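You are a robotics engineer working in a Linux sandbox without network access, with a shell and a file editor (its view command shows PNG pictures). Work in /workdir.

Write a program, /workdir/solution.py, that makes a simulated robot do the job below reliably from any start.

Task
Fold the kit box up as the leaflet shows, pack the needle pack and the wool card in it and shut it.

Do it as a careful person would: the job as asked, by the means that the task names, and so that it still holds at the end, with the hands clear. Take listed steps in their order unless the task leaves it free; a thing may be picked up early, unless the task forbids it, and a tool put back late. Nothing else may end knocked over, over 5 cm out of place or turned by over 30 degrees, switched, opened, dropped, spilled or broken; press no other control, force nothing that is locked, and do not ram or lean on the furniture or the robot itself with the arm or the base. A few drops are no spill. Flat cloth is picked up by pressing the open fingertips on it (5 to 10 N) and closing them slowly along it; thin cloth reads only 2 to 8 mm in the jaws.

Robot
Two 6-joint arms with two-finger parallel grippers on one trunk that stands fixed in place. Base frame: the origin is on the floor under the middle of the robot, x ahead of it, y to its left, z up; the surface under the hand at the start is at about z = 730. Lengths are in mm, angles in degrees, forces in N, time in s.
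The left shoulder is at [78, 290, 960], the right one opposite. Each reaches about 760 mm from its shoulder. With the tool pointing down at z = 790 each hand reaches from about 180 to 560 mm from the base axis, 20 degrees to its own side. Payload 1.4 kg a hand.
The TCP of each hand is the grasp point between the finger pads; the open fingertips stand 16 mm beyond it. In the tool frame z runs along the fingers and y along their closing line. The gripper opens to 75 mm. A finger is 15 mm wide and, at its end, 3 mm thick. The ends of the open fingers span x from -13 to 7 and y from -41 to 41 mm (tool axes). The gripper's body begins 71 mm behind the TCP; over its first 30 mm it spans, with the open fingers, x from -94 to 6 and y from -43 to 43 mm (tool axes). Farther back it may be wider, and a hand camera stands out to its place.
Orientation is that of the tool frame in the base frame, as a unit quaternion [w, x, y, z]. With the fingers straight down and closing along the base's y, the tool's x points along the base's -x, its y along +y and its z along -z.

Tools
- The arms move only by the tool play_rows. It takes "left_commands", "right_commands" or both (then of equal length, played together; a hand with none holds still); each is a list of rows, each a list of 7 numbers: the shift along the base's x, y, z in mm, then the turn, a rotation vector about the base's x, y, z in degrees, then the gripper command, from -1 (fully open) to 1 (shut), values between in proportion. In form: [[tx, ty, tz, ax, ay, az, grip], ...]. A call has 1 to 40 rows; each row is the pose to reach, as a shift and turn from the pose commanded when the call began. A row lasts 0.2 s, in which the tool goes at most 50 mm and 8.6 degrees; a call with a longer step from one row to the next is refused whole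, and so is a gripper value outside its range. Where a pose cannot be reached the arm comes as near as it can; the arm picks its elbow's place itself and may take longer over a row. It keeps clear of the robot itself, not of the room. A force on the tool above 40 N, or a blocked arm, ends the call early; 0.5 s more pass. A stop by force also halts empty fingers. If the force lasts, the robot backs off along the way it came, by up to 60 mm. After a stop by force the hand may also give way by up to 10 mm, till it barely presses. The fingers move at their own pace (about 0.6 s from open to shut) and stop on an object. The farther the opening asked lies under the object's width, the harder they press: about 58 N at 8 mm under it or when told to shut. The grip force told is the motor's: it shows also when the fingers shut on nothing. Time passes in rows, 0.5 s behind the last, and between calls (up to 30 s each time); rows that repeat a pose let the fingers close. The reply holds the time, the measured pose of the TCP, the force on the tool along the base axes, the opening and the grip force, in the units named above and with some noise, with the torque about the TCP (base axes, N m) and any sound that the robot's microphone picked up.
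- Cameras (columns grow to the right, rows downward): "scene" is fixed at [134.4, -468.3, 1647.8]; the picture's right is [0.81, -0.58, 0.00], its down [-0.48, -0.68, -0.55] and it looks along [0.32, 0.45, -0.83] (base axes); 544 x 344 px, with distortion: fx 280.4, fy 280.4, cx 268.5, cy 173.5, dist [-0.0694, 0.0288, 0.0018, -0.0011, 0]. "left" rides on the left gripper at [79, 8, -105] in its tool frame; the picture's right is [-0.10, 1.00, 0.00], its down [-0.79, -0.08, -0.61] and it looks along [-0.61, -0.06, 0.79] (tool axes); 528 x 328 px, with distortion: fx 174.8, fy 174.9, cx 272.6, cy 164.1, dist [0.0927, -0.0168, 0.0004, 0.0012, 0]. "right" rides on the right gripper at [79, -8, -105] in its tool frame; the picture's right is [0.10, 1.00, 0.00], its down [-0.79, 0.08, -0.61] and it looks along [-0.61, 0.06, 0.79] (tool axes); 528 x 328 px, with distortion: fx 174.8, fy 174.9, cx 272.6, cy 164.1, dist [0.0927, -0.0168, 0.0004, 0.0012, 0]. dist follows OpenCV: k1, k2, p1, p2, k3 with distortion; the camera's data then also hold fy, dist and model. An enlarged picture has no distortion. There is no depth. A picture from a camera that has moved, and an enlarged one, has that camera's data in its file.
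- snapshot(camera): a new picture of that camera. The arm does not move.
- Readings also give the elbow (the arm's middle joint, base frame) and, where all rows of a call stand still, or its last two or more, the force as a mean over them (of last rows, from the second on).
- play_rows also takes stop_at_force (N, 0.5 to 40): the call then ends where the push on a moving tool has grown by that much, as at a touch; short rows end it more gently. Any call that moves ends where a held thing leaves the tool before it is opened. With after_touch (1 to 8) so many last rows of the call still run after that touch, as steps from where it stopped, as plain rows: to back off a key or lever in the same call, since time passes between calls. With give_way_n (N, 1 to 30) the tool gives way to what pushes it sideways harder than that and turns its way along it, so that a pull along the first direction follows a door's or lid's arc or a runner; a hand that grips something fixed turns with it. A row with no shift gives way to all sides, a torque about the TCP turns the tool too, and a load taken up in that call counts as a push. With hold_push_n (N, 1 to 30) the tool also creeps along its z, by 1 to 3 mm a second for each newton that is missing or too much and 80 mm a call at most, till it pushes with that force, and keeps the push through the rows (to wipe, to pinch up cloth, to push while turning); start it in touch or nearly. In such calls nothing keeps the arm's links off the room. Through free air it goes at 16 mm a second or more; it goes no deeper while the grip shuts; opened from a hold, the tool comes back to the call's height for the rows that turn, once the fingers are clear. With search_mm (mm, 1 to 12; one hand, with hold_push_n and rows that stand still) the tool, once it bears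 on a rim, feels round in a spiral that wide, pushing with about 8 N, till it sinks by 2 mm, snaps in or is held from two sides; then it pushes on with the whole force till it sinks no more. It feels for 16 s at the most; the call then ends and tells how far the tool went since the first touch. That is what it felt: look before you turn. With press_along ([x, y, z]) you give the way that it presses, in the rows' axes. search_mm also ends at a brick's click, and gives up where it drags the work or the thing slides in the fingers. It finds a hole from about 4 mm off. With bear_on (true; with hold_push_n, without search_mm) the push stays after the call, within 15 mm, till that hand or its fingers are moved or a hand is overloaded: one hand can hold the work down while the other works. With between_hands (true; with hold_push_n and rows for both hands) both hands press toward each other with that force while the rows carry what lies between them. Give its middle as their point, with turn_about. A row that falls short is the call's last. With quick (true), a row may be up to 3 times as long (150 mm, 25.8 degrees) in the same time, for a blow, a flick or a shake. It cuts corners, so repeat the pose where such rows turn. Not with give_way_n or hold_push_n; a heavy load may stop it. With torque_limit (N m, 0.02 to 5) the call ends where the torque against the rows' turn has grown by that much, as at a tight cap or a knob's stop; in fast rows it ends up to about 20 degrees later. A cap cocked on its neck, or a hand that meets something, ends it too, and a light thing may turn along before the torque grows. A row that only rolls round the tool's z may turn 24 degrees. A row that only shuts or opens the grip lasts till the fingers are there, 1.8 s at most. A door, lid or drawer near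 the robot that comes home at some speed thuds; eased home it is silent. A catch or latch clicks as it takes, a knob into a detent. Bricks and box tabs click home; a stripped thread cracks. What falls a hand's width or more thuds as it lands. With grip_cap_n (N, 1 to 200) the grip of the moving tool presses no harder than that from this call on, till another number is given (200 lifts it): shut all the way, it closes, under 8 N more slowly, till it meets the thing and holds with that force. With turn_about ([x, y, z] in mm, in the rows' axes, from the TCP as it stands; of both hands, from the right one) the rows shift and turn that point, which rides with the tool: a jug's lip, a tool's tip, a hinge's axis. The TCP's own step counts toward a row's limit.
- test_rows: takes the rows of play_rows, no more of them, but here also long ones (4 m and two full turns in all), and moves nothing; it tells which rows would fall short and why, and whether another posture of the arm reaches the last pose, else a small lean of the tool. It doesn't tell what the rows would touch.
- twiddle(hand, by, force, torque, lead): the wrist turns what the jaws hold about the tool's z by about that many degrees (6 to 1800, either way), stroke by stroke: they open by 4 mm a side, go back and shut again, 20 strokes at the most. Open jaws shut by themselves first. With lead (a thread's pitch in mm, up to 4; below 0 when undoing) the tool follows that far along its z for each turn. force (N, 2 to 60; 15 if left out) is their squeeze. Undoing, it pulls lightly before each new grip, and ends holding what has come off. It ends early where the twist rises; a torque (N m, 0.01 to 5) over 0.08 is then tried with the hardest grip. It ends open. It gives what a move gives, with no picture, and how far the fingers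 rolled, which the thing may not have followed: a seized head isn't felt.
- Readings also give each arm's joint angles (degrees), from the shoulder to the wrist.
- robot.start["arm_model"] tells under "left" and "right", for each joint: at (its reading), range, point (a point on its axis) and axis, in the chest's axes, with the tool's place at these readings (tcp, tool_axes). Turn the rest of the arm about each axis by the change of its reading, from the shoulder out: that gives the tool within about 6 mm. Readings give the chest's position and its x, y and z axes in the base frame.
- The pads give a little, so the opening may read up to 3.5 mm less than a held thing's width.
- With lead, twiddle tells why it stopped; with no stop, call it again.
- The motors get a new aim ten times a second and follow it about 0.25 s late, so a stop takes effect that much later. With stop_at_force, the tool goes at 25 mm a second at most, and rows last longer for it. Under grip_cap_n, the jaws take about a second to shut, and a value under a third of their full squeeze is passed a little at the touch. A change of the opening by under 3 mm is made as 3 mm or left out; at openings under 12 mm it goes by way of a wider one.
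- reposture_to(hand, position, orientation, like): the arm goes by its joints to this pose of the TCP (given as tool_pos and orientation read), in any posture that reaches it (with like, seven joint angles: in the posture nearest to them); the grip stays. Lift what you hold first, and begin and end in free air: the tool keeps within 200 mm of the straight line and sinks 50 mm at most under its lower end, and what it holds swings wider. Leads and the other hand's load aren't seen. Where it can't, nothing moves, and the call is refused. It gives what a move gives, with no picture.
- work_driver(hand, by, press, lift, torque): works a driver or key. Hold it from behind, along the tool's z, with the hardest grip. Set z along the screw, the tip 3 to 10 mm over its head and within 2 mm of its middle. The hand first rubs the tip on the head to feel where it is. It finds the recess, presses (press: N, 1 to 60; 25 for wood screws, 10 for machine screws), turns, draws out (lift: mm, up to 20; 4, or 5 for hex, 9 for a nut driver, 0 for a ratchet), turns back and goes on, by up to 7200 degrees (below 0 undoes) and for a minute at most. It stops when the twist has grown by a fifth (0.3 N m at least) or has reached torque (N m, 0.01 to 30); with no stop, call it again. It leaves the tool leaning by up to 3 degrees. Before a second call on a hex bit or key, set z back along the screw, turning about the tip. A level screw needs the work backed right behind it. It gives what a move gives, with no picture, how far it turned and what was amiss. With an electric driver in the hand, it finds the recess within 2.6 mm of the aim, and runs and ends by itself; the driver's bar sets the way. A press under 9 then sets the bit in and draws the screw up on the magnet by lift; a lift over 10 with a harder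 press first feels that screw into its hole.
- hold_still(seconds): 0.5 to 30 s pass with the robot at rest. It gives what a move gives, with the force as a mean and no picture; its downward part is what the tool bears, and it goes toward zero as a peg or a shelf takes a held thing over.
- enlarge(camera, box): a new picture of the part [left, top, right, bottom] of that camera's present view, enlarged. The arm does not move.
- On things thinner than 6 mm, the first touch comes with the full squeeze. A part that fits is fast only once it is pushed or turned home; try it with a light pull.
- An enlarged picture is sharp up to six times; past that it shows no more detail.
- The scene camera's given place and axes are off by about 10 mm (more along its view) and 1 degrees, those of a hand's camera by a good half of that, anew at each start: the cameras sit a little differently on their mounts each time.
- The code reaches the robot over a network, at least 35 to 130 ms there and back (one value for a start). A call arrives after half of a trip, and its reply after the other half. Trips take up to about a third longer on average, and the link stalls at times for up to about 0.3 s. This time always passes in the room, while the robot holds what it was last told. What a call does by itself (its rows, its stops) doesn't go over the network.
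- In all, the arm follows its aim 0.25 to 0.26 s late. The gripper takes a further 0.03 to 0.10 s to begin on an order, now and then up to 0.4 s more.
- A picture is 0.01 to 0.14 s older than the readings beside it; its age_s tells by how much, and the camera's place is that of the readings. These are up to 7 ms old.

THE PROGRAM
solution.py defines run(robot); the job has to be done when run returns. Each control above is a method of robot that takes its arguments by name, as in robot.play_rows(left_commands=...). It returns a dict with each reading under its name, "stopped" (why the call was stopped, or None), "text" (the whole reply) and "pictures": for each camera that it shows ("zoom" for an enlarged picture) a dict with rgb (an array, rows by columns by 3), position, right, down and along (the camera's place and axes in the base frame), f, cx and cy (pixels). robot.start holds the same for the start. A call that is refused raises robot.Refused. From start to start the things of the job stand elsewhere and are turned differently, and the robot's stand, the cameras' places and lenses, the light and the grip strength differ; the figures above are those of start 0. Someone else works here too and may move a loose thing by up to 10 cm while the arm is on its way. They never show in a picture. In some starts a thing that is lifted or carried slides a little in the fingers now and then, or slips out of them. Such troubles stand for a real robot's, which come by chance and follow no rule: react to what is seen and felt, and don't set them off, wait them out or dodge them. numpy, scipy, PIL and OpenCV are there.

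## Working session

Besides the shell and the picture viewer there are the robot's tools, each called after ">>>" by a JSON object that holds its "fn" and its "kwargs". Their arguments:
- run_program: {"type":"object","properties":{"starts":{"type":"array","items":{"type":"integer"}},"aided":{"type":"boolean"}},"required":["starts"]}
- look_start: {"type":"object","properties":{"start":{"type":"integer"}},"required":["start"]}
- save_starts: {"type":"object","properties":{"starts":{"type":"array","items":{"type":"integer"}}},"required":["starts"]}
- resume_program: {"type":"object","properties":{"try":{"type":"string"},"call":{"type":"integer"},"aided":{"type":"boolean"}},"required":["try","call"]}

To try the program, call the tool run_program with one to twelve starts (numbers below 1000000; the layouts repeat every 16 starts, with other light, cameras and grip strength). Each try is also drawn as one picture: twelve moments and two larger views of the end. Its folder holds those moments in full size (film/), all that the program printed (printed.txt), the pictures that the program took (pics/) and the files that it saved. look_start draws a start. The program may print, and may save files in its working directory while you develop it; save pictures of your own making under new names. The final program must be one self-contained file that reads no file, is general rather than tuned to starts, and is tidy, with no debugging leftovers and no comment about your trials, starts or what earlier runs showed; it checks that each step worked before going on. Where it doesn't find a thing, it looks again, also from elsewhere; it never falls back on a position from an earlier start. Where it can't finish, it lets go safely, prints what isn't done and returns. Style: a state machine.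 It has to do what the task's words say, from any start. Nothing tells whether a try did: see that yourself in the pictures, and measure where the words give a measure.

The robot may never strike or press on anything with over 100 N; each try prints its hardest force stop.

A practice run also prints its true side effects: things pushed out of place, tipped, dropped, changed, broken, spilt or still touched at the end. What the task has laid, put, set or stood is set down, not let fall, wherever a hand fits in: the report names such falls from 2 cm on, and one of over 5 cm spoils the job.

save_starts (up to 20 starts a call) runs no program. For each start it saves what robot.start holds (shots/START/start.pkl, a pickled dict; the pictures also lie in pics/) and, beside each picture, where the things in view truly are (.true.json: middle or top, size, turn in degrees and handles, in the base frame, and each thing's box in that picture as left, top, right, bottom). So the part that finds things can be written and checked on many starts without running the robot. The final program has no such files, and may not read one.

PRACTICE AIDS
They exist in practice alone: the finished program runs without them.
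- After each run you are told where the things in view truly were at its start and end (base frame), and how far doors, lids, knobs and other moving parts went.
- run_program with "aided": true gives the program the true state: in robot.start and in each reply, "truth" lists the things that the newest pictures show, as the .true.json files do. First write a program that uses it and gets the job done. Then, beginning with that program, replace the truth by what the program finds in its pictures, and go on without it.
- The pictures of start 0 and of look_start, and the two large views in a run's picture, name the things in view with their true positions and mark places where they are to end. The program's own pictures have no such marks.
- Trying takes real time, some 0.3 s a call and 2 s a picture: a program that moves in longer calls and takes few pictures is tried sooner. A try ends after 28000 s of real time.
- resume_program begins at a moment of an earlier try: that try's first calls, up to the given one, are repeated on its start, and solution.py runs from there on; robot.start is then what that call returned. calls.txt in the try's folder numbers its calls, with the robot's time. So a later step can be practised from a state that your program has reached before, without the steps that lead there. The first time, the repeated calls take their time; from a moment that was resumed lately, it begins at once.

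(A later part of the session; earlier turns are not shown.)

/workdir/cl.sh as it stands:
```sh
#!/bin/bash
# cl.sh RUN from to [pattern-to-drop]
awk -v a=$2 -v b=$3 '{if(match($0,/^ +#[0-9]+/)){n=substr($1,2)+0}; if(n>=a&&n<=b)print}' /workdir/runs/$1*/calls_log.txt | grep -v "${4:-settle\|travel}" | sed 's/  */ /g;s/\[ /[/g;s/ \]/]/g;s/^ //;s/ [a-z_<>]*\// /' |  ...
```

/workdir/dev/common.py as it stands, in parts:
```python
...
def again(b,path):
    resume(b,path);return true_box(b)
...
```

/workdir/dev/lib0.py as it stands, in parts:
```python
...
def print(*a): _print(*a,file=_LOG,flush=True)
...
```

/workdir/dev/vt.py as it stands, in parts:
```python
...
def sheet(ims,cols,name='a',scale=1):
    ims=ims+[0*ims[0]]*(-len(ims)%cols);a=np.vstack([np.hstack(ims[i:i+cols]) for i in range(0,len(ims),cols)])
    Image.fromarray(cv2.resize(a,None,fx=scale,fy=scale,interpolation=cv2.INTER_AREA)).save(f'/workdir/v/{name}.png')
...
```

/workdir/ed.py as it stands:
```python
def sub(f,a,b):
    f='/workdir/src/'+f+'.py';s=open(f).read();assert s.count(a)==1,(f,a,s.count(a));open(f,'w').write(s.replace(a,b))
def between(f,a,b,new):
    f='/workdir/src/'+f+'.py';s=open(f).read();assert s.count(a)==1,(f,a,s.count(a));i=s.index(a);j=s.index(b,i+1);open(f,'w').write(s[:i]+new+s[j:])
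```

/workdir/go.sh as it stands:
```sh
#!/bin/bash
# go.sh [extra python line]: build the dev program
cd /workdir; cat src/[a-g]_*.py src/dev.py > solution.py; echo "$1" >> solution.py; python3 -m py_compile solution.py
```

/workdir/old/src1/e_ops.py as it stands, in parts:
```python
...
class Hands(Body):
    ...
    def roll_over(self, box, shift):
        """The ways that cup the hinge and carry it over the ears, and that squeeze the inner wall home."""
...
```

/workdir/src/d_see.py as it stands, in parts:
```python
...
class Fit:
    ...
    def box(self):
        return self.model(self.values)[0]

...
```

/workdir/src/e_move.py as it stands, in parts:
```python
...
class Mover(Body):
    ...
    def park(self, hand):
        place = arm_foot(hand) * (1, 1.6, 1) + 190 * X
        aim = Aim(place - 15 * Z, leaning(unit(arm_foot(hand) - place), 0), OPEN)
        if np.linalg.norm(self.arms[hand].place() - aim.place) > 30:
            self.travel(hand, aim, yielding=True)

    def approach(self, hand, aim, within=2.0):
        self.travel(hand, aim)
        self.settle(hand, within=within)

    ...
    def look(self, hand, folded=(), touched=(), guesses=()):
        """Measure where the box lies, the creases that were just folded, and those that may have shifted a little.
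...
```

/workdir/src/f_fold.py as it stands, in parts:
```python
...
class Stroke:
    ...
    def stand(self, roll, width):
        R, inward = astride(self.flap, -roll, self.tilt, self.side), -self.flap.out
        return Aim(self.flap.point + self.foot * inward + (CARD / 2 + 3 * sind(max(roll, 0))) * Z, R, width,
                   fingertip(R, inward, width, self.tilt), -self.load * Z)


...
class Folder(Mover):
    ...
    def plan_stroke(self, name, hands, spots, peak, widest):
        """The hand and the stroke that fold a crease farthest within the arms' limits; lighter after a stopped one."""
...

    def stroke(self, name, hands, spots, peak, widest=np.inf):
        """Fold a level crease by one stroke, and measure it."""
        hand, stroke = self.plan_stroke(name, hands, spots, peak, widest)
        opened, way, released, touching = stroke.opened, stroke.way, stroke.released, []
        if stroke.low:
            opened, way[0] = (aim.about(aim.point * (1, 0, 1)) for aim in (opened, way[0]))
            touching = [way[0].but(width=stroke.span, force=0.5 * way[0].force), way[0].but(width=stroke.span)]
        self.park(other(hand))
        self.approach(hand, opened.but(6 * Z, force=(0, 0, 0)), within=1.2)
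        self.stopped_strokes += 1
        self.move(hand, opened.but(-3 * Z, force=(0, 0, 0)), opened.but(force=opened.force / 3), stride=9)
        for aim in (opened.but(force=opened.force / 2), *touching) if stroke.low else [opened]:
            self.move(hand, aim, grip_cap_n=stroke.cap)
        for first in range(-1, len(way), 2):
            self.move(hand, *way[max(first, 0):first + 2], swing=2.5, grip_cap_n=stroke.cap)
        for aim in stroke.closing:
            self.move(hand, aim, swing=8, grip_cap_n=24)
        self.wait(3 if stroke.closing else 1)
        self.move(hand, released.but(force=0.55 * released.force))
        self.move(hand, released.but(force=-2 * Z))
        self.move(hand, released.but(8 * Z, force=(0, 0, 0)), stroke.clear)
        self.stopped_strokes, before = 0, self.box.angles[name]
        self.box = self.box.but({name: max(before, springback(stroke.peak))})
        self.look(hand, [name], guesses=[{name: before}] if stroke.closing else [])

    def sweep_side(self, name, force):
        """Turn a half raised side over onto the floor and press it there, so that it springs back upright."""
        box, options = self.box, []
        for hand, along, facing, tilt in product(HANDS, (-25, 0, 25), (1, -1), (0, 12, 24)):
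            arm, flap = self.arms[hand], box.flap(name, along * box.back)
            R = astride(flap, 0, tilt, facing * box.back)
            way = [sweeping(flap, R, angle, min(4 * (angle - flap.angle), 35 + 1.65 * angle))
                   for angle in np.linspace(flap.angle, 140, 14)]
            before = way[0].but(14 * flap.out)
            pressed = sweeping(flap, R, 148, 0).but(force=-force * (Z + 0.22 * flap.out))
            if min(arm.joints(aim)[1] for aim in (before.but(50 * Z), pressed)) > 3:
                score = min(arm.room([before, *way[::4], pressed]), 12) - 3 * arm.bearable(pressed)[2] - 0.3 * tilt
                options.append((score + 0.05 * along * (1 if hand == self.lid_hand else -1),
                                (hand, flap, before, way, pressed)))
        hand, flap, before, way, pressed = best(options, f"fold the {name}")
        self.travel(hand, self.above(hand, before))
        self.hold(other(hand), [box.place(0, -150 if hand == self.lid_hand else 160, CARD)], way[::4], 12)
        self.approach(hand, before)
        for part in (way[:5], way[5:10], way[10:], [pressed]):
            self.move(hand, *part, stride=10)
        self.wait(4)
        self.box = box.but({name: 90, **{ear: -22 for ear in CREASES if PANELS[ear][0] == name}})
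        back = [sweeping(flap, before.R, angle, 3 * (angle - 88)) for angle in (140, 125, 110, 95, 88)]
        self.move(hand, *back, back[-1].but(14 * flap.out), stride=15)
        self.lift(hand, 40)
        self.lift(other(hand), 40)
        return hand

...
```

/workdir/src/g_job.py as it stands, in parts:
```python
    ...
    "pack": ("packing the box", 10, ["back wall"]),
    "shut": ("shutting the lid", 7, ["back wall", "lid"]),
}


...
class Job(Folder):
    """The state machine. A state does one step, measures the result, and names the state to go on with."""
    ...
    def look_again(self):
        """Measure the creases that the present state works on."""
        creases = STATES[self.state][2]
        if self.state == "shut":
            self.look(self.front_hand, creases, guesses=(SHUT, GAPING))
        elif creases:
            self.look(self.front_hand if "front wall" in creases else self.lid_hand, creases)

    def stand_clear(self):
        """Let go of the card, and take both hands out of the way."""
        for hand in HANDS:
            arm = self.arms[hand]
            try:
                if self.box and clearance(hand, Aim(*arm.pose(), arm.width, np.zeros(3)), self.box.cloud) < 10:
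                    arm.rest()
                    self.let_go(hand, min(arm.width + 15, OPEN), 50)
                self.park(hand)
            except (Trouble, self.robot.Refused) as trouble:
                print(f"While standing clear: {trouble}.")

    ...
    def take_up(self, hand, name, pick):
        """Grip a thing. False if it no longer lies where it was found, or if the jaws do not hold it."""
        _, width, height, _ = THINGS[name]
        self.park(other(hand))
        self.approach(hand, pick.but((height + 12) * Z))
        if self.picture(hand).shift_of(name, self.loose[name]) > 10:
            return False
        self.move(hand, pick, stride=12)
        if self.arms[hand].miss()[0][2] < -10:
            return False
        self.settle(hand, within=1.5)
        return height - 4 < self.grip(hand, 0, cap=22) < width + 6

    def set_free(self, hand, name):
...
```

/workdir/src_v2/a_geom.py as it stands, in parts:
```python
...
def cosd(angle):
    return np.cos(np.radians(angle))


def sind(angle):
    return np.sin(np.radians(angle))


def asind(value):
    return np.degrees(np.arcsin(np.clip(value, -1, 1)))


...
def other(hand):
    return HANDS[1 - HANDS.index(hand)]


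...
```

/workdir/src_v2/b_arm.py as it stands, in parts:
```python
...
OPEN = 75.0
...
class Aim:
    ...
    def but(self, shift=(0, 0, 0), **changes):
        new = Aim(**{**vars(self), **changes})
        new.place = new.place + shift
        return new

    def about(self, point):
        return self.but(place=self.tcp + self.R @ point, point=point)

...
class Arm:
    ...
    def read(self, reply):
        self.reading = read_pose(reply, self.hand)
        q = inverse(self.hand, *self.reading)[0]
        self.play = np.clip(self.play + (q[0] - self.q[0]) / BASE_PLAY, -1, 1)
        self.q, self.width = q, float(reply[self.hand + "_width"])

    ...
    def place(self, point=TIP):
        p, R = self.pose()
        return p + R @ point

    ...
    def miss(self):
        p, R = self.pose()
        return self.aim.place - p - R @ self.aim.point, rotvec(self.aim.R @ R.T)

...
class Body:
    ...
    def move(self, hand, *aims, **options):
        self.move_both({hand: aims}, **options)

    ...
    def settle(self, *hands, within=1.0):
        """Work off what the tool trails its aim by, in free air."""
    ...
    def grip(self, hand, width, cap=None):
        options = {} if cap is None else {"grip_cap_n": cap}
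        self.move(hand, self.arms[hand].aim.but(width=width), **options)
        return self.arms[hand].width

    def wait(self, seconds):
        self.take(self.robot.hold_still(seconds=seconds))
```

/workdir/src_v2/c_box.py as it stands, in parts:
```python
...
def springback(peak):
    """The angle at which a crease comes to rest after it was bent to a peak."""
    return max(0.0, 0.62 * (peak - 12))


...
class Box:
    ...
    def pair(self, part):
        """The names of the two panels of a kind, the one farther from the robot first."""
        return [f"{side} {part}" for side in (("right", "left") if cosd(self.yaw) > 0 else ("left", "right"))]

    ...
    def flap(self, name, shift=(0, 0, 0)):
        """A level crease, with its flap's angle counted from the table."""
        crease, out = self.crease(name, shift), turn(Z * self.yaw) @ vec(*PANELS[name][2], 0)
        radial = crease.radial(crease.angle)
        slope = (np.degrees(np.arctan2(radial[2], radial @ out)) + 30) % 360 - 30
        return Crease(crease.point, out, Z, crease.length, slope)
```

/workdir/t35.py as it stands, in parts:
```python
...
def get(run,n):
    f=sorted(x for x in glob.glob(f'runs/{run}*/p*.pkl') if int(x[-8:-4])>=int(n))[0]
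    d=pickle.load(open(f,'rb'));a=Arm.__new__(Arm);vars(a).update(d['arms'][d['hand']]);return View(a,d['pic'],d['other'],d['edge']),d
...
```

```bash
cd /workdir; cut -c1-190 runs/094_start62/log.txt | head -110
```

```text
resumed /workdir/runs/092_start62/st_1556.6.pkl
  see r (408,-49,2) err[-5.5  0.2 -0.3] fw=112/90 iw=30/108 q0.87/444/3
== inner_wall #752 t=1567.0 real=41 [413, -49] 2.0 t0 fw=90 iw=108 lbe=91 lfe=90 ls=89 rbe=90 rfe=90 rs=88 wt=70
  NOTE inner_wall/lock_front:1573  heard: click, click
  lock_front #752-775
  see r (408,-49,2) err[-5.1 -0.1 -0.4] fw=89/90 q0.98/234/2
  see r (407,-49,2) err[-4.9  0.4 -0.3] fw=89/89 rs=92/89 ls=90/89 rbe=93/90 lbe=90/91 q0.98/201/2
== back_wall #792 t=1648.3 real=72 [412, -49] 2.0 t0 fw=89 iw=90 lbe=91 lfe=90 ls=89 rbe=90 rfe=90 rs=89 wt=90
  stroke lf l cam-1 tilt0 roll33 d10 peak40 N23 room34
  see l (404,-48,1) err[-9.3  0.8 -0.5] lf=14/14 q0.98/360/2
  stroke lf l cam-1 tilt0 roll33 d11 peak56 N23 room34
  see l (403,-48,2) err[-8.9  0.8 -0.4] lf=24/24 q0.96/354/2
  raise_lid #836-855
  see l (406,-49,2) err[-5.9  0.1 -0.2] bw=41/40 lf=7/7 l=-1/0 q0.91/404/2
== lid_creases #861 t=1785.2 real=129 [412, -49] 2.0 t0 bw=40 fw=89 iw=90 lbe=91 lfe=90 ls=89 lf=7 rbe=90 rfe=90 rs=89 wt=90
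  lead #861-867
  see l (405,-42,2) err[ -5.4 -15.3  -0.1] l=0/-0 q0.97/180/1 TIP 37
  stroke rlw l cam+1 tilt0 roll33 d10 peak40 N18 room31
  see l (404,-44,3) err[ -5.  -16.9   0.5] rlw=13/14 q0.93/224/2 TIP 37
  stroke rlw l cam+1 tilt0 roll33 d21 peak62 N21 room33
  see l (400,-41,3) err[ -5.8 -13.4  -0. ] rlw=27/27 q0.95/164/2 TIP 36
  stroke rlw l cam+1 tilt0 roll33 d21 peak78 N21 room40
  see l (400,-42,4) err[ -4.  -13.1  -0.4] rlw=36/36 q0.86/238/2 TIP 36
  stroke rlw l cam+1 tilt0 roll45 d24 peak159 N17 room40
  see l (399,-42,3) err[ -4.9 -13.5  -1.1] rlw=90/84 q0.83/276/2 TIP 36
  lead #953-960
  see l (453,-51,4) err[ -4.7 -17.6  -0.4] q0.95/140/1 TIP 36
  stroke llw l cam+1 tilt0 roll33 d10 peak40 N23 room11
  see l (451,-49,3) err[ -6.9 -14.5  -0.4] llw=13/15 q0.93/338/2 TIP 35
  stroke llw l cam+1 tilt0 roll33 d21 peak62 N23 room9
  see l (451,-49,2) err[ -6.9 -14.2  -0.5] llw=29/30 q0.91/329/2 TIP 35
  stroke llw l cam+1 tilt28 roll45 d22 peak156 N23 room0
  NOTE lid_creases/stroke:1399 row 1 (left hand): the force on the tool passed its limit at 40 N (the readings are from after the stop); the commanded pose is now the measured one
  TROUBLE Trouble('the robot stopped a move') ['lid_creases:2011', 'stroke:1399', 'move:360', 'move_both:369', 'play:405']
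  see l (521,-72,-2) err[-6.2 -0.7 -0. ] llw=53/54 rlw=85/84 lf=7/7 q0.93/359/2
  lead #1029-1040
  see l (524,-73,-2) err[ -4.9 -14.   -0.6] l=0/-2 q0.94/166/1 TIP 33
  lead #1045-1054
  see l (396,-46,3) err[ -4.6 -11.5  -0.1] q0.99/188/1 TIP 32
  stroke rlw l cam+1 tilt0 roll45 d44 peak167 N20 room36
  see l (395,-46,3) err[ -6.3 -13.    0.1] rlw=98/96 q0.91/214/2 TIP 33
  lead #1080-1087
  see l (455,-49,3) err[ -3.2 -13.8  -0.6] q0.99/200/1 TIP 33
  stroke llw l cam+1 tilt28 roll39 d33 peak165 N23 room8
  see l (452,-48,3) err[ -6.  -14.   -0.9] llw=99/97 q0.94/310/2 TIP 33
  lead #1110-1118
  see l (413,-30,3) err[ -5.2 -12.1  -0.4] q0.99/234/1 TIP 33
  stroke lf l cam-1 tilt0 roll33 d17 peak53 N23 room34
  see l (410,-26,3) err[ -7.6 -12.2  -0. ] lf=22/19 q0.75/239/2 TIP 33
  stroke lf l cam-1 tilt0 roll33 d24 peak77 N23 room34
  see l (410,-31,3) err[ -7.7 -13.9  -0.1] lf=33/31 q0.81/265/2 TIP 34
  stroke lf l cam-1 tilt0 roll33 d25 peak128 N23 room33
  see l (411,-32,3) err[ -6.6 -15.2  -0.4] lf=54/64 q0.89/501/3 TIP 34
  stroke lf l cam-1 tilt15 roll39 d35 peak134 N23 room45
  see l (411,-31,3) err[ -6.9 -13.7  -0.2] lf=79/81 q0.90/317/2 TIP 34
  lead #1207-1214
  see l (415,-32,2) err[-6.8 -1.7 -0.5] rlw=93/94 llw=97/97 lf=79/81 l=4/-0 q0.98/396/2
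== pack #1218 t=2463.2 real=415 [422, -30] 3.0 t0 bw=34 fw=89 iw=90 lbe=90 lfe=90 llw=97 ls=89 lf=81 rbe=89 rfe=90 rlw=94 rs=89 wt=89
  found needle pack [ 569.8 -348.5] 104 [-9.2 -3.5 -0.3] calls 4
  transfer needle pack ('right', array([ 0.4, -1.7, -9.8]))
  shift_of needle pack 3.1
  see r (419,-29,3) err[-3.1  1.5  0.3] q0.85/134/1
  inside needle pack True ([421.0, 4.0, 743.0], 3.0, 0)
  found wool card [545.9 363.4] 37 [-4.1  2.4 -0.2] calls 2
  transfer wool card ('left', array([ 1.4,  1. , -9.8]))
  shift_of wool card 3.5
  see l (417,-31,3) err[-5.3 -0.7 -0. ] q0.97/150/1
  inside wool card False ([550.0, 361.0, 739.0], 37.0, 0)
  found wool card [545.5 363.2] 36 [-4.5  2.2 -0.5] calls 4
  transfer wool card ('left', array([ 1.4,  1. , -9.8]))
  shift_of wool card 3.2
  see l (417,-31,3) err[-5.3 -0.7 -0. ] q0.99/155/1
  inside wool card False ([550.0, 361.0, 739.0], 37.0, 0)
  found wool card [545.5 363.1] 36 [-4.5  2.1 -0.8] calls 4
  transfer wool card ('left', array([ 1.4,  1. , -9.8]))
  shift_of wool card 3.3
  see l (417,-31,3) err[-5.4 -0.6 -0. ] q0.99/150/1
  inside wool card False ([550.0, 361.0, 739.0], 37.0, 0)
  found wool card [545.6 363.2] 37 [-4.4  2.2 -0.4] calls 4
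  transfer wool card ('left', array([ 1.4,  1. , -9.8]))
  shift_of wool card 3.5
  see l (416,-31,3) err[-5.6 -1.  -0.1] q0.99/158/1
  inside wool card False ([550.0, 361.0, 739.0], 37.0, 0)
  found wool card [545.9 363. ] 36 [-4.1  2.  -0.7] calls 4
  transfer wool card ('left', array([ 1.4,  1. , -9.8]))
  shift_of wool card 4.5
  see l (416,-31,3) err[-5.7 -0.8 -0.1] q0.97/155/1
  inside wool card False ([550.0, 361.0, 739.0], 37.0, 0)
  found wool card [545.9 363.2] 37 [-4.1  2.2 -0.4] calls 4
  transfer wool card ('left', array([ 1.4,  1. , -9.8]))
  shift_of wool card 4.8
  see l (416,-31,3) err[-5.9 -1.  -0.2] q0.98/156/1
  inside wool card False ([550.0, 361.0, 739.0], 37.0, 0)
  found wool card [545.9 363.3] 37 [-4.1  2.3 -0.4] calls 4
  transfer wool card ('left', array([ 1.4,  1. , -9.8]))
  shift_of wool card 4.1
  see l (416,-31,3) err[-5.7 -1.2 -0.1] q0.99/158/1
  inside wool card False ([550.0, 361.0, 739.0], 37.0, 0)
  found wool card [545.8 362.8] 36 [-4.2  1.8 -0.6] calls 4
  transfer wool card ('left', array([ 1.4,  1. , -9.8]))
  shift_of wool card 3.6
  see l (416,-31,3) err[-5.5 -0.6 -0. ] q0.97/152/1
  inside wool card False ([550.0, 361.0, 739.0], 37.0, 0)
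  found wool card [545.6 362.9] 36 [-4.4  1.9 -0.6] calls 4
  transfer wool card ('left', array([ 1.4,  1. , -9.8]))
  shift_of wool card 3.8
  see l (416,-31,3) err[-5.7 -1.  -0.1] q0.97/152/1
  inside wool card False ([550.0, 361.0, 739.0], 37.0, 0)
END pack #1429 t=2926.5 real=562 [422, -30] 3.0 t0 bw=34 fw=89 iw=90 lbe=90 lfe=90 llw=97 ls=89 lf=81 rbe=89 rfe=90 rlw=94 rs=89 wt=89 ([550.0, 361.0, 739.0], 37.0) ([421.0, 4.0, 743.0], 3.0
```

```bash
cd /workdir; ./cl.sh 094_start62 1220 1275 NOTHING | grep -v travel | cut -c1-130| head -44; grep -h "take_up:.*" runs/092_*/calls_log.txt runs/085_*/calls_log.txt | grep -v "settle\|travel" | grep "w[5-7][0-9] " | sed 's/.*take_up:[0-9]* //;s/|.*//' | awk '{print}' | grep -o "m\[[^]]*\] w[5-7][0-9] F[0-9]*" | tr '\n' ';' | cut -c1-2500
```

```text
found needle pack [569.8 -348.5] 104 [-9.2 -3.5 -0.3] calls 4
transfer needle pack ('right', array([0.4, -1.7, -9.8]))
#1224 settle:418 r[141.4 -322.8 38.5] m[-0.8 -0.4 -1.5] w59.9 g0 F1 L5 | [422, -30] 3.0 t0 bw=34 wt=89
shift_of needle pack 3.1
#1226 take_up:1841 r[138.5 -322. 4.3] m[2.2 -1.3 0.7] w59.9 g0 F1 L13 | [422, -30] 3.0 t0 bw=34 wt=89
#1227 settle:418 r[141.2 -322.3 5.1] m[-0.6 -0.9 -0.] w59.9 g0 F6 L8 | [422, -30] 3.0 t0 bw=34 wt=89
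#1228 take_up:1845 r[142.9 -323.1 5.7] m[-2.2 -0.1 -0.7] w34.9 g22 F2 L9 | [422, -30] 3.0 t0 bw=34 wt=89
#1230 settle:418 r[0. 35.2 63.1] m[-0. 0.8 0.4] w34.9 g21 F2 L7 | [422, -30] 3.0 t0 bw=34 wt=89
#1231 transfer:2054 r[-0.6 34.9 6.1] m[0.6 1.1 -0.1] w34.9 g21 F1 L11 | [422, -30] 3.0 t0 bw=34 wt=89
#1232 set_free:1849 r[-2.7 33.9 4.1] m[2.7 2.1 1.9] w44.9 g0 F1 L9 | [422, -30] 3.0 t0 bw=34 wt=89
#1233 lift:1092 r[-1.6 35.1 64.4] m[1.6 0.9 1.6] w44.9 g0 F2 L8 | [422, -30] 3.0 t0 bw=34 wt=89
see r (419,-29,3) err[-3.1 1.5 0.3] q0.85/134/1
inside needle pack True ([421.0, 4.0, 743.0], 3.0, 0)
STATE pack 1240 2513.5
found wool card [545.9 363.4] 37 [-4.1 2.4 -0.2] calls 2
transfer wool card ('left', array([1.4, 1. , -9.8]))
#1246 settle:418 | [422, -30] 3.0 t0 bw=34 wt=89
#1247 settle:418 | [422, -30] 3.0 t0 bw=34 wt=89
#1248 settle:418 | [422, -30] 3.0 t0 bw=34 wt=89
#1249 settle:418 | [422, -30] 3.0 t0 bw=34 wt=89
shift_of wool card 3.5
#1251 take_up:1841 | [422, -30] 3.0 t0 bw=34 wt=89
#1252 set_free:1849 | [422, -30] 3.0 t0 bw=34 wt=89
#1253 lift:1092 | [422, -30] 3.0 t0 bw=34 wt=89
see l (417,-31,3) err[-5.3 -0.7 -0.] q0.97/150/1
inside wool card False ([550.0, 361.0, 739.0], 37.0, 0)
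STATE pack 1260 2553.0
found wool card [545.5 363.2] 36 [-4.5 2.2 -0.5] calls 4
transfer wool card ('left', array([1.4, 1. , -9.8]))
#1267 settle:418 | [422, -30] 3.0 t0 bw=34 wt=89
#1268 settle:418 | [422, -30] 3.0 t0 bw=34 wt=89
#1269 settle:418 | [422, -30] 3.0 t0 bw=34 wt=89
#1270 settle:418 | [422, -30] 3.0 t0 bw=34 wt=89
shift_of wool card 3.2
#1272 take_up:1841 | [422, -30] 3.0 t0 bw=34 wt=89
#1273 set_free:1849 | [422, -30] 3.0 t0 bw=34 wt=89
#1274 lift:1092 | [422, -30] 3.0 t0 bw=34 wt=89
m[-2.2 -0.   0. ] w75 F3;m[0.6 1.  0.9] w52 F1;m[-0.6  0.1 -2.1] w60 F3;m[ 0.8 -0.5  0.3] w75 F1;m[ 1.2 -0.8  2.2] w50 F1;m[ 0.2  1.1 -0.5] w60 F1;m[ 0.3 -0.  -1.5] w75 F1;m[ 1.3 -0.6 -4.5] w50 F1;m[ 1.4 -0.3 -0.4] w60 F1;m[ -2.3   1.5 -15.8] w60 F8;m[ 1.   0.8 -1.1] w60 F1;m[ 1.2 -1.5  0.9] w60 F1;m[1.2 0.6 0.3] w60 F1;m[0.4 0.  2.3] w60 F2;m[ 2.4 -0.3  2.3] w60 F1;m[1.6 1.  1.1] w60 F1;m[-0.6  0.1 -1.4] w60 F2;m[ 0.2 -0.7  0.2] w75 F1;m[-0.1 -0.2  2. ] w51 F2;m[ 0.4 -0.3 -1.5] w60 F2;m[-3.4 -0.8 -4.4] w60 F1;m[-0.   0.6 -2.2] w60 F2;m[ 1.2 -0.6 -0.2] w60 F1;m[-0.3 -1.3  0.4] w60 F2;m[-0.4  0.4 -3.1] w60 F1;m[ 0.1 -0.7 -0.3] w75 F2;m[-0.5 -0.8  2.2] w52 F2;m[ 2.  -2.3  0.7] w60 F1;m[ 0.7  0.4 -1.9] w60 F1;m[ 0.5 -1.2 -0.9] w60 F1;m[ 0.8  1.4 -0.5] w60 F1;m[ 1.3 -1.3  0.4] w60 F1;m[ 0.2 -0.6  1. ] w60 F1;m[-0.2  0.1  0.4] w60 F2;m[3.3 1.6 1.8] w60 F1;m[-0.3  1.6  0. ] w60 F2;
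```

```bash
cd /workdir; sed -n 1240,1256p runs/094_start62/calls.txt | cut -c1-250; ls runs/094_start62/ | grep "p12[4-7]"; ls runs/094_start62/pics | sed -n 1,3p; ls runs/094_start62/pics | wc -l; cat > t40.py <<'E'
exec(open('t35.py').read().split("if __name__")[0])
ims=[]
for n in (1225,1250):
    v,d=get('094_start62',n);a=v.arm;print(a.place(),a.q,a.trim,a.drift,a.command[0]-a.reading[0],a.unsure)
    ims.append(d['pic']['rgb'])
sheet(ims,2)
E
python3 t40.py
```

```text
1240 2513.6 s snapshot
1241 2518.1 s play_rows
1242 2518.2 s snapshot
1243 2522.9 s play_rows
1244 2527.5 s play_rows
1245 2528.3 s play_rows
1246 2529.0 s play_rows
1247 2529.8 s play_rows
1248 2530.5 s play_rows
1249 2531.3 s play_rows
1250 2531.3 s snapshot
1251 2532.7 s play_rows
1252 2533.4 s play_rows
1253 2534.6 s play_rows
1254 2539.4 s play_rows
1255 2540.8 s play_rows
1256 2540.8 s snapshot
p1240.pkl
p1242.pkl
p1250.pkl
p1256.pkl
p1260.pkl
p1264.pkl
p1271.pkl
p1277.pkl
1000_left.json
1000_left.png
1018_left.json
178
[ 570.6 -348.   768.5] [-6.1 66.3 45.8 62.1 99.8 73. ] [ 0.  -0.1  1.4 -1.1 -0.4  0. ] [ 1.  -1.   1.  -1.  -1.  -0.9] [-1.4  3.4 -3. ] False
[550.4 364.8 766.8] [-8.8 62.1 55.3 53.1 93.9 26.7] [-0.4 -2.5  2.5 -2.5 -0.8  0.7] [-1. -1.  1. -1. -1.  1.] [ 1.3 -0.3 11.8] False
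```

View /workdir/v/a.png

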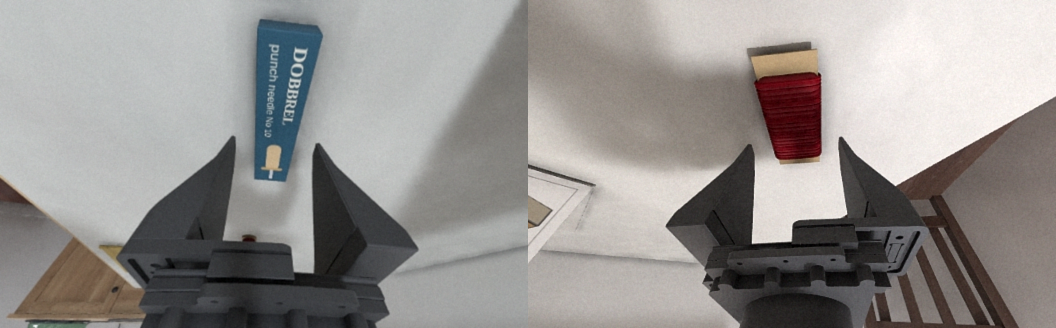

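```bash
cd /workdir; sed -n 1395,1400p solution.py; ./cl.sh 094_start62 1000 1024 NOTHING | cut -c1-150; ./cl.sh 092_start63 1026 1046 NOTHING | cut -c1-150; cat t39.py | head -30
```

```text
            self.move(hand, aim, grip_cap_n=stroke.cap)
        for first in range(-1, len(way), 2):
            self.move(hand, *way[max(first, 0):first + 2], swing=2.5, grip_cap_n=stroke.cap)
        for aim in stroke.closing:
            self.move(hand, aim, swing=8, grip_cap_n=24)
        self.wait(3 if stroke.closing else 1)
#1000 stroke:1401 l[-74.3 204.6 3.2] m[13.3 -1.6 1.4] w73.8 g0 F12 L45 | [458, -34] 3.0 t35 bw=35 llw=30 lf=7 rlw=84
#1001 stroke:1402 l[-75.9 205.4 6.2] m[14.9 -2.4 -1.6] w74.3 g0 F2 L17 | [458, -35] 3.0 t35 bw=35 llw=30 lf=7 rlw=84
#1002 stroke:1403 l[-61.7 203.3 59.2] m[0.7 -0.3 0.] w74.5 g0 F2 L3 | [458, -35] 3.0 t35 bw=35 llw=30 lf=7 rlw=84
#1003 travel:1074 l[-114.5 140.9 121.2] m[-1.2 -1.3 0.1] w74.5 g0 F1 L3 | [458, -35] 3.0 t35 bw=35 llw=30 lf=7 rlw=84
#1004 travel:1074 l[-102.8 118.6 117.7] m[0.3 -1.9 -0.1] w74.5 g0 F1 L2 | [458, -35] 3.0 t35 bw=35 llw=30 lf=7 rlw=84
#1006 travel:1074 l[-126.1 105. 103.3] m[0.6 -3.2 1.] w74.5 g0 F1 L5 | [458, -35] 3.0 t35 bw=35 llw=30 lf=7 rlw=84
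see l (451,-49,2) err[-6.9 -14.2 -0.5] llw=29/30 q0.91/329/2 TIP 35
STATE lid_creases 1007 2060.0
stroke llw l cam+1 tilt28 roll45 d22 peak156 N23 room0
#1008 travel:1074 l[-121.3 195.2 135.6] m[-1. -1.3 -0.7] w74.5 g0 F1 L2 | [458, -35] 3.0 t35 bw=35 llw=30 lf=7 rlw=84
#1009 travel:1074 l[-61.1 202.2 10.7] m[1. 0.8 -1.8] w74.5 g0 F2 L8 | [458, -35] 3.0 t35 bw=35 llw=30 lf=7 rlw=84
#1010 settle:418 l[-57.7 202.7 8.5] m[-2.5 0.3 0.3] w74.5 g0 F2 L3 | [458, -35] 3.0 t35 bw=35 llw=30 lf=7 rlw=84
#1011 settle:418 l[-62.4 205.7 6.6] m[2.2 -2.7 2.3] w74.5 g0 F2 L3 | [458, -35] 3.0 t35 bw=35 llw=30 lf=7 rlw=84
#1012 settle:418 l[-60. 203.5 9.8] m[-0.1 -0.5 -0.9] w74.5 g0 F1 L10 | [458, -35] 3.0 t35 bw=35 llw=30 lf=7 rlw=84
#1013 stroke:1393 l[-63.6 205. 1.8] m[3.5 -2. 1.1] w74.6 g0 F6 L33 | [458, -35] 3.0 t35 bw=35 llw=30 lf=7 rlw=84
#1014 stroke:1395 l[-68.8 208.2 -2.3] m[8.6 -5.2 5.2] w74.6 g1 F18 L100 | [458, -35] 3.0 t35 bw=35 llw=30 lf=7 rlw=84
#1015 stroke:1397 l[-71.1 209.2 -5.6] m[11. -6.2 8.5] w62.3 g0 F25 L93 | [458, -35] 3.0 t35 bw=35 llw=30 lf=7 rlw=84
#1016 stroke:1397 l[-66.2 207.5 -1.2] m[6. -4.5 4.7] w55.3 g7 F23 L67 | [458, -35] 3.0 t35 bw=35 llw=52 lf=7 rlw=84
#1017 stroke:1397 l[-65.9 206.4 -0.8] m[5.8 -3.4 5.] w45.0 g8 F24 L61 | [458, -35] 3.0 t35 bw=35 llw=70 lf=7 rlw=84
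#1018 stroke:1397 l[-75.5 207.1 -1.9] m[15.3 -4.1 6.6] w34.9 g2 F23 L86 | [459, -35] 3.0 t35 bw=35 llw=76 lf=7 rlw=84
#1019 stroke:1397 l[-76.1 207. -0.8] m[16. -4. 5.8] w33.8 g11 F31 L102 | [459, -35] 3.0 t35 bw=35 llw=82 lf=7 rlw=84
NOTE stroke:1399 row 1 (left hand): the force on the tool passed its limit at 40 N (the readings are from after the stop); the commanded pose is now t
#1020 stroke:1399 l[-72.7 201.1 13.1] m[12.6 1.9 -8.1] w20.5 g0 F3 L118 | [462, -39] 2.0 t35 bw=35 llw=106 lf=7 rlw=84
TROUBLE Trouble('the robot stopped a move') ['lid_creases:2011', 'stroke:1399', 'move:360', 'move_both:369', 'play:405']
#1021 lift:1092 l[-60.2 195. 26.3] m[4. -4.8 8.6] w20.3 g2 F2 L12 | [481, -40] 1.0 t34 bw=35 llw=96 lf=7 rlw=84
#1022 travel:1074 | [527, -71] -2.0 t0 bw=34 llw=54 lf=7 rlw=84
#1023 travel:1074 | [527, -71] -2.0 t0 bw=34 llw=54 lf=7 rlw=84
#1024 travel:1074 l[-53.7 118.1 93.9] m[-1.3 -2.4 1.6] w75.0 g0 F3 L6 | [527, -71] -2.0 t0 bw=34 llw=54 lf=7 rlw=84
#1026 travel:1063 l[-102.8 121.1 130.8] m[-0.3 -1.9 1.6] w75 F2 L4 | [404, -44] 1.0 t34 bw=34 llw=33 lf=3 rlw=87
#1028 travel:1063 l[-104.9 188. 165.9] m[-0.1 1.1 0.3] w75 F2 L2 | [404, -44] 1.0 t34 bw=34 llw=33 lf=3 rlw=87
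see l (399,-54,2) err[-5.3 -10.3 0.5] llw=29/33 q0.80/364/2 TIP 34
STATE lid_creases 1029 2064.3
stroke llw l cam+1 tilt15 roll45 d22 peak156 N23 room7
#1030 travel:1063 l[-103.6 201.7 139.2] m[1.1 -0.9 2.2] w75 F2 L3 | [404, -44] 1.0 t34 bw=34 llw=33 lf=3 rlw=87
#1031 travel:1063 l[-61.5 201.9 12.9] m[1.4 0.9 0.8] w75 F1 L6 | [404, -44] 1.0 t34 bw=34 llw=33 lf=3 rlw=87
#1032 settle:418 l[-60.1 203.4 13.3] m[-0. -0.5 0.4] w75 F1 L3 | [404, -44] 1.0 t34 bw=34 llw=33 lf=3 rlw=87
#1033 stroke:1382 l[-77.8 214.8 0.7] m[17.7 -12. 7.] w75 F2 L10 | [404, -43] 1.0 t34 bw=34 llw=33 lf=3 rlw=87
#1034 stroke:1384 l[-85.1 215.3 -3.4] m[24.9 -12.4 11.1] w75 F19 L66 | [404, -43] 1.0 t34 bw=34 llw=33 lf=3 rlw=87
#1035 stroke:1386 l[-83.6 215.7 -4.1] m[23.5 -12.8 11.8] w59 F23 L64 | [404, -43] 1.0 t34 bw=34 llw=33 lf=3 rlw=87
#1036 stroke:1386 l[-76.4 214. -2.9] m[16.3 -11.2 11.3] w49 F21 L38 | [403, -43] 1.0 t34 bw=34 llw=33 lf=3 rlw=87
#1037 stroke:1386 l[-77.4 215.7 -3.3] m[17.3 -12.8 12.3] w43 F17 L38 | [403, -43] 1.0 t35 bw=34 llw=46 lf=3 rlw=87
#1038 stroke:1386 l[-80.4 216.6 -3.3] m[20.3 -13.8 12.9] w39 F19 L75 | [404, -43] 1.0 t34 bw=34 llw=57 lf=3 rlw=87
#1039 stroke:1386 l[-81.5 217.1 -2.3] m[21.3 -14.3 12.1] w39 F19 L94 | [404, -43] 1.0 t34 bw=34 llw=64 lf=3 rlw=87
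#1040 stroke:1388 l[-87.4 218.2 6.7] m[27.3 -15.3 3.1] w36 F32 L110 | [404, -43] 1.0 t34 bw=34 llw=68 lf=3 rlw=87
NOTE stroke:1388 row 1 (left hand): the force on the tool passed its limit at 42 N (the readings are from after the stop); the commanded pose is now t
#1041 stroke:1388 l[-93.8 215.6 17.7] m[33.7 -12.8 -7.8] w40 F2 L124 | [406, -44] 1.0 t34 bw=34 llw=36 lf=3 rlw=87
TROUBLE Trouble('the robot stopped a move') ['lid_creases:1991', 'stroke:1388', 'move:360', 'move_both:369', 'play:405']
#1042 let_go:1086 l[-86.6 212.9 35.6] m[3.8 0.1 -4.3] w54 F9 L6 | [406, -43] 1.0 t34 bw=34 llw=35 lf=3 rlw=87
#1043 let_go:1087 l[-15. 197.8 20.8] m[-4.1 9.2 -7.9] w54 F19 L16 | [424, -53] -5.0 t35 bw=34 llw=35 lf=3 rlw=87
#1044 lift:1081 l[-7. 202.7 25.2] m[0.4 -0. 8.] w55 F2 L14 | [426, -54] -6.0 t34 bw=34 llw=35 lf=3 rlw=87
#1045 travel:1063 | [426, -54] -6.0 t34 bw=34 llw=35 lf=3 rlw=87
#1046 travel:1063 | [426, -54] -6.0 t34 bw=34 llw=35 lf=3 rlw=87
import glob,re,collections
import numpy as np
rows=[]
for f in glob.glob('runs/092*/calls_log.txt')+glob.glob('runs/085*/calls_log.txt'):
    L=open(f).read().split('\n');cur=None
    for i,l in enumerate(L):
        if l.startswith('  stroke '):
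            w=l.split();cur=dict(f=f[5:16],name=w[1],hand=w[2],cam=w[3],tilt=w[4],roll=w[5],d=w[6],peak=w[7],N=w[8],room=w[9],LF=[],stop='');rows.append(cur)
        elif cur and re.search(r'stroke:\d+',l):
            if 'NOTE' in l:
                if 'blocked' in l: cur['stop']='blk'
                elif '40 N' in l: cur['stop']='F40'
            elif not cur['stop']:
                m=re.search(cur['hand']+r'\[.*?\] m\[.*?\] w\d+ F(\d+) L(\d+)',l)
                if m: cur['LF'].append((int(m.group(2)),int(m.group(1))))

H=collections.Counter();B=collections.Counter()
for r in rows:
    for l,f in r['LF']:
        if l>=80 and f>=10: H[l//10*10,f//2*2]+=1
    if r['stop']=='blk': l,f=r['LF'][-1];B[l//10*10,f//2*2]+=1
print('   ',*[f'{f:7d}' for f in range(10,30,2)])
for l in range(150,70,-10): print(f'{l:3d}',*[f"{H[l,f] or '':>4}"+(f'/{B[l,f]:<2}' if B[l,f] else '   ') for f in range(10,30,2)])
import itertools
for r in rows:
    if r['name'] in('rlw','llw') and r['cam']=='cam+1' and not r['stop'] and max(l for l,f in r['LF'])>112: print(r['f'][-2:],r['name'],r['roll'],r['N'],[x for x in r['LF'] if x[0]>60][-7:])
```

```bash
cd /workdir; python3 - <<'E'
from ed import *
sub('g_job','''        if self.arms[hand].miss()[0][2] < -10:
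            return False
        self.settle(hand, within=1.5)
        return height - 4 < self.grip(hand, 0, cap=22) < width + 6
''','''        self.settle(hand, within=1.5)
        return self.arms[hand].miss()[0][2] > -9 and height - 6 < self.grip(hand, 0, cap=22) < width + 6
''')
sub('g_job','self.box.cloud) < 10:','self.box.cloud) < 30:')
between('f_fold','    def stroke(self, name, hands, spots, peak, widest=np.inf):','    def sweep_side(','''    def roll_over(self, hand, stroke):
        """The loaded part of a stroke: from just above the card till the jaws are open again."""
        for aims in stroke.landing:
            self.move(hand, *aims, stride=9, grip_cap_n=stroke.cap)
        for first in range(-1, len(stroke.way), 2):
            self.move(hand, *stroke.way[max(first, 0):first + 2], swing=2.5, grip_cap_n=stroke.cap)
        for aim in stroke.closing:
            self.move(hand, aim, swing=8, grip_cap_n=24)
        self.wait(3 if stroke.closing else 1)
        for load in (0.55 * stroke.load, 2):
            self.move(hand, stroke.released.but(force=-load * Z))

    def stroke(self, name, hands, spots, peak, widest=np.inf):
        """Fold a level crease by one stroke, and measure it."""
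        hand, stroke = self.plan_stroke(name, hands, spots, peak, widest)
        self.park(other(hand))
        self.approach(hand, stroke.opened.but(6 * Z, force=(0, 0, 0)), within=1.2)
        self.stopped_strokes += 1
        try:
            self.roll_over(hand, stroke)
        finally:
            self.move(hand, stroke.released.but(8 * Z, force=(0, 0, 0)))
            self.move(hand, stroke.clear)
        self.stopped_strokes, before = 0, self.box.angles[name]
        self.box = self.box.but({name: max(before, springback(stroke.peak))})
        self.look(hand, [name], guesses=[{name: before}] if stroke.closing else [])

''')
E
sed -n '/^class Stroke/,/^def sweeping/p' src/f_fold.py | head -5
```

```text
class Stroke:
    """One finger stands on the card inside a crease; the other takes the flap's edge and rolls it over.

    A low flap only comes up part of the way. A high one is then squeezed on to the peak angle.
    """
```

```bash
cd /workdir; python3 - <<'E'
from ed import *
between('f_fold','class Stroke:','    def stand(self, roll, width):','''class Stroke:
    """One finger stands on the card inside a crease; the other takes the flap's edge and rolls it over.

    A low flap only comes up part of the way. A high one is then squeezed on to the peak angle.
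    """

    def __init__(self, flap, side, tilt, roll, peak, widest, load):
        length, start = flap.length, max(flap.angle, 0)
        low = start < 18
        self.flap, self.side, self.tilt, self.load, self.cap = flap, side, tilt, load, 15 if low else 13
        self.foot = min(length, (64 if start < 25 else 61) - length * cosd(max(0, start - 3)), 10 + start, widest)
        self.roll = roll = min(roll, asind((length - 9) / self.foot))
        first, squeeze, self.way = -3 if low else 0, 14 if low else 9, []
        for angle in np.linspace(first, roll, int((roll - first) / 7) + 2):
            rise = min(length, length * sind(start) + self.foot * sind(angle))
            span = np.sqrt(length ** 2 - rise ** 2) + self.foot * cosd(angle) + 1.5
            self.way.append(self.stand(angle, span).but(width=span - squeeze))
        self.opened = self.stand(first, min(OPEN, self.way[0].width + squeeze + 13))
        bearing_on = [self.opened]
        if low:
            self.opened, self.way[0] = (aim.about(aim.point * (1, 0, 1)) for aim in (self.opened, self.way[0]))
            touching = self.way[0].but(width=self.way[0].width + squeeze)
            bearing_on = [self.opened.but(force=-load / 2 * Z), touching.but(force=-load / 2 * Z), touching]
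        self.landing = [[self.opened.but(-3 * Z, force=(0, 0, 0)), self.opened.but(force=-load / 3 * Z)],
                        *[[aim] for aim in bearing_on]]
        self.released = self.stand(roll, OPEN)
        self.clear = self.stand(min(roll, 25), OPEN).but(55 * Z, force=(0, 0, 0))
        self.peak, self.closing = roll + asind(rise / length), []
        if rise > length * sind(55):
            self.peak = min(peak, roll + 94 + asind((self.foot * cosd(roll) - 2.4) / length))
            last = (self.foot * sind(self.peak) + 1.5 + 3 * sind(roll) * cosd(self.peak)) / sind(self.peak - roll)
            self.closing = [self.stand(roll, width) for width in np.linspace(self.way[-1].width, last, 3)[1:]]

''')
E
sed -n '/^    def stand(self, roll/,/^def sweeping/p' src/f_fold.py; cat mk.sh; cat sm.py; sed -n '/def shut(self)/,$p' src/g_job.py
```

```text
    def stand(self, roll, width):
        R, inward = astride(self.flap, -roll, self.tilt, self.side), -self.flap.out
        return Aim(self.flap.point + self.foot * inward + (CARD / 2 + 3 * sind(max(roll, 0))) * Z, R, width,
                   fingertip(R, inward, width, self.tilt), -self.load * Z)


def sweeping(flap, R, angle, moment):
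#!/bin/bash
cd /workdir; ./go.sh; export OMP_NUM_THREADS=1 OPENBLAS_NUM_THREADS=1
echo "$@" | tr ' ' '\n' | xargs -P2 -I{} sh -c 'python3 mock.py {} > /tmp/o{} 2>&1'
for n in "$@"; do echo "--- $n $(tail -n 2 /tmp/o$n | tr '\n' ' ' | cut -c1-150) $(grep 'slide to\|shove' /tmp/mk$n/log.txt | sed 's/.*slide to //;s/array//' | tr -d '\n')"; grep "!!\|TROUBLE" /tmp/mk$n/log.txt | cut -c1-170 | awk '!s[$0]++' | head -${MAXL:-8}; done
import sys,glob,re,collections
# sm.py RUN : short account of each try
for d in sorted(glob.glob(f'/workdir/runs/{sys.argv[1]}*'),key=lambda d:int(d.split('start')[-1])):
    L=open(d+'/log.txt').read().split('\n');out=[];st=None;c=collections.Counter();errs=[];qs=[]
    def flush():
        if st: out.append(st[:5]+':'+','.join(f'{k}{v if v>1 else ""}' for k,v in c.items()))
        c.clear()
    T=[]
    for l in L:
        w=l.split()
        if not w: continue
        if w[0]=='==': flush();st=w[1] if w[1] not in('find_blank','calibrate','find_things') else None
        elif w[0]=='stroke': c[w[1]]+=1
        elif w[0] in('slide','sweep_side','fold_ear','pull_front','bend_wall_top','lock_front','raise_lid','lead','shut_lid','shove','transfer'): c[w[0][:3]+w[0].partition('_')[2][:1]]+=1
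        elif w[0]=='TROUBLE':
            m=re.match(r".*?\(['\"](.*?)['\"]\).*?\[(.*)\]",l);T.append((m.group(1)[:38]+'@'+'/'.join(x.strip(" '") for x in m.group(2).split(',') if not x.strip(" '").startswith(('w:','move','play')))) if m else l[:150])
        elif w[0]=='NOTE':
            k='blk' if 'blocked' in l else 'F40' if '40 N' in l else 'body' if 'body' in l else 'click'*l.count('click')+('P' if 'press' in l else '') if 'click' in l else 'thud' if 'thud' in l else 'note';c[k]+=1
        elif w[0]=='see':
            m=re.search(r'err\[(.*?)\]',l)
            if m: errs.append([float(x) for x in m.group(1).split()])
            qs.append(float(re.search(r' q([\d.]+)',l).group(1)))
        elif w[0]=='edge': out.append('edge'+w[1][:3])
        elif w[0]=='inside' and 'False' in l: c['OUT']+=1
    flush()
    import numpy as np
    e=np.array(errs) if errs else np.zeros((1,3))
    print(d.split('/')[-1],' '.join(out),'| err',np.median(e,0)[:2].round(),'sd',e.std(0)[:2].round(1),'q',min(qs or [0]))
    for t,n in collections.Counter(T).items(): print('    T',n,t)
    print('   ',[l for l in L if l.startswith('END')][-1][:230] if any(l.startswith('END') for l in L) else 'NO END '+L[-2][:100])
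    def shut(self):
        gape = 180 - self.angle("back wall") - self.angle("lid")
        if self.angle("back wall") > 82 and gape < 2 + self.visits["shut"]:
            return None
        if gape < 20:
            self.press_lid(self.lid_hand)
        else:
            self.shut_lid(self.lid_hand)
        self.look_again()
        return "shut"


def run(robot):
    Job(robot).run()
```

```bash
cd /workdir; python3 - <<'E'
from ed import *
sub('g_job','''    "shut": ("shutting the lid", 7, ["back wall", "lid"]),
''','''    "shut": ("shutting the lid", 7, ["back wall", "lid"]),
    "inspect": ("tucking the wings and the flap of the lid in", 2, []),
''')
sub('g_job','''gape < 2 + self.visits["shut"]:
            return None
''','''gape < 2 + self.visits["shut"]:
            return "inspect"
''')
sub('g_job','''        self.look_again()
        return "shut"
''','''        self.look_again()
        return "shut"

    def inspect(self):
        tucked = [*self.box.pair("lid wing"), "lid flap"]
        self.look(self.lid_hand, guesses=[{name: 10} for name in tucked])
        return None if min(map(self.angle, tucked)) > 50 else "inspect"
''')
E
cat > /tmp/x.py <<'E'
_pt=Job.plan_transfer
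def pt(s,name,patch):
    if name=='wool card' and not hasattr(s,'forced'):
        s.forced=1;return None
    return _pt(s,name,patch)
Job.plan_transfer=pt
E
./go.sh "$(cat /tmp/x.py)"
```

```text
(no output)
```

>>> {"fn": "resume_program", "kwargs": {"try": "092_start54", "call": 967, "aided": true}}

```text
start 54: the program ran to its end; ended at 2241 s after 126 calls; force stops 2, the hardest at 40 N; side effects: none; picture: runs/095_start54/film.png
truly, at the start (base frame, mm): kit box middle [375.0, 128.0, 731.0], turned -3.0 degrees; needle pack middle [472.0, -206.0, 740.0], turned -117.0 degrees; kit box inside top [375.0, 130.0, 733.0], turned -3.0 degrees; wool card middle [490.0, 497.0, 739.0], turned -166.0 degrees; thread reel middle [527.0, -440.0, 751.0], turned -90.0 degrees; kit box left lid wing middle [283.0, 335.0, 731.0], turned to 0.0 degrees (shut 90.0, open 0.0); kit box lid flap middle [389.0, 420.0, 731.0], turned to 0.0 degrees (shut 90.0, open 0.0); yellow t-shirt middle [415.0, -710.0, 732.0], its own corners (two of the hem, then the upper outer ends) [[233.0, -845.0, 732.0], [233.0, -576.0, 735.0], [503.0, -501.0, 733.0], [503.0, -919.0, 733.0]], the middle of its top edge [576.0, -710.0, 732.0], 100% lying open; kit box lid middle [384.0, 327.0, 731.0], turned to 0.0 degrees (shut 90.0, open 0.0); kit box left back ear middle [268.0, 235.0, 731.0], turned to 0.0 degrees (shut 90.0, open 0.0); kit box back wall middle [380.0, 230.0, 731.0], turned to -0.0 degrees (shut 90.0, open 0.0); kit box right lid wing middle [486.0, 326.0, 731.0], turned to 0.0 degrees (shut 90.0, open 0.0)
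truly, at the end (base frame, mm): thread reel middle [527.0, -440.0, 751.0], turned -90.0 degrees; yellow t-shirt middle [415.0, -710.0, 732.0], its own corners (two of the hem, then the upper outer ends) [[233.0, -845.0, 732.0], [233.0, -576.0, 735.0], [503.0, -501.0, 733.0], [503.0, -919.0, 733.0]], the middle of its top edge [576.0, -710.0, 732.0], 100% lying open
truly, parts that move: kit box left lid wing turns from 90 (shut) to 0 (open) degrees: 0 at the start, 0 to 155.5 on the way, 88.1 at the end; kit box lid flap turns from 90 (shut) to 0 (open) degrees: 0 at the start, -9.5 to 122.2 on the way, 84.8 at the end; kit box lid turns from 90 (shut) to 0 (open) degrees: 0 at the start, -0.4 to 94.9 on the way, 94.9 at the end; kit box left back ear turns from 90 (shut) to 0 (open) degrees: 0 at the start, -42.4 to 156.4 on the way, 89.5 at the end; kit box back wall turns from 90 (shut) to 0 (open) degrees: -0 at the start, -3.1 to 90.5 on the way, 87.7 at the end; kit box right lid wing turns from 90 (shut) to 0 (open) degrees: 0 at the start, 0 to 165.5 on the way, 93.8 at the end; kit box left side turns from 90 (shut) to 0 (open) degrees: -0 at the start, -0 to 152.9 on the way, 89.7 at the end; kit box left front ear turns from 90 (shut) to 0 (open) degrees: -0 at the start, -42.1 to 156.2 on the way, 89.6 at the end
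The box is folded, packed and shut.
```

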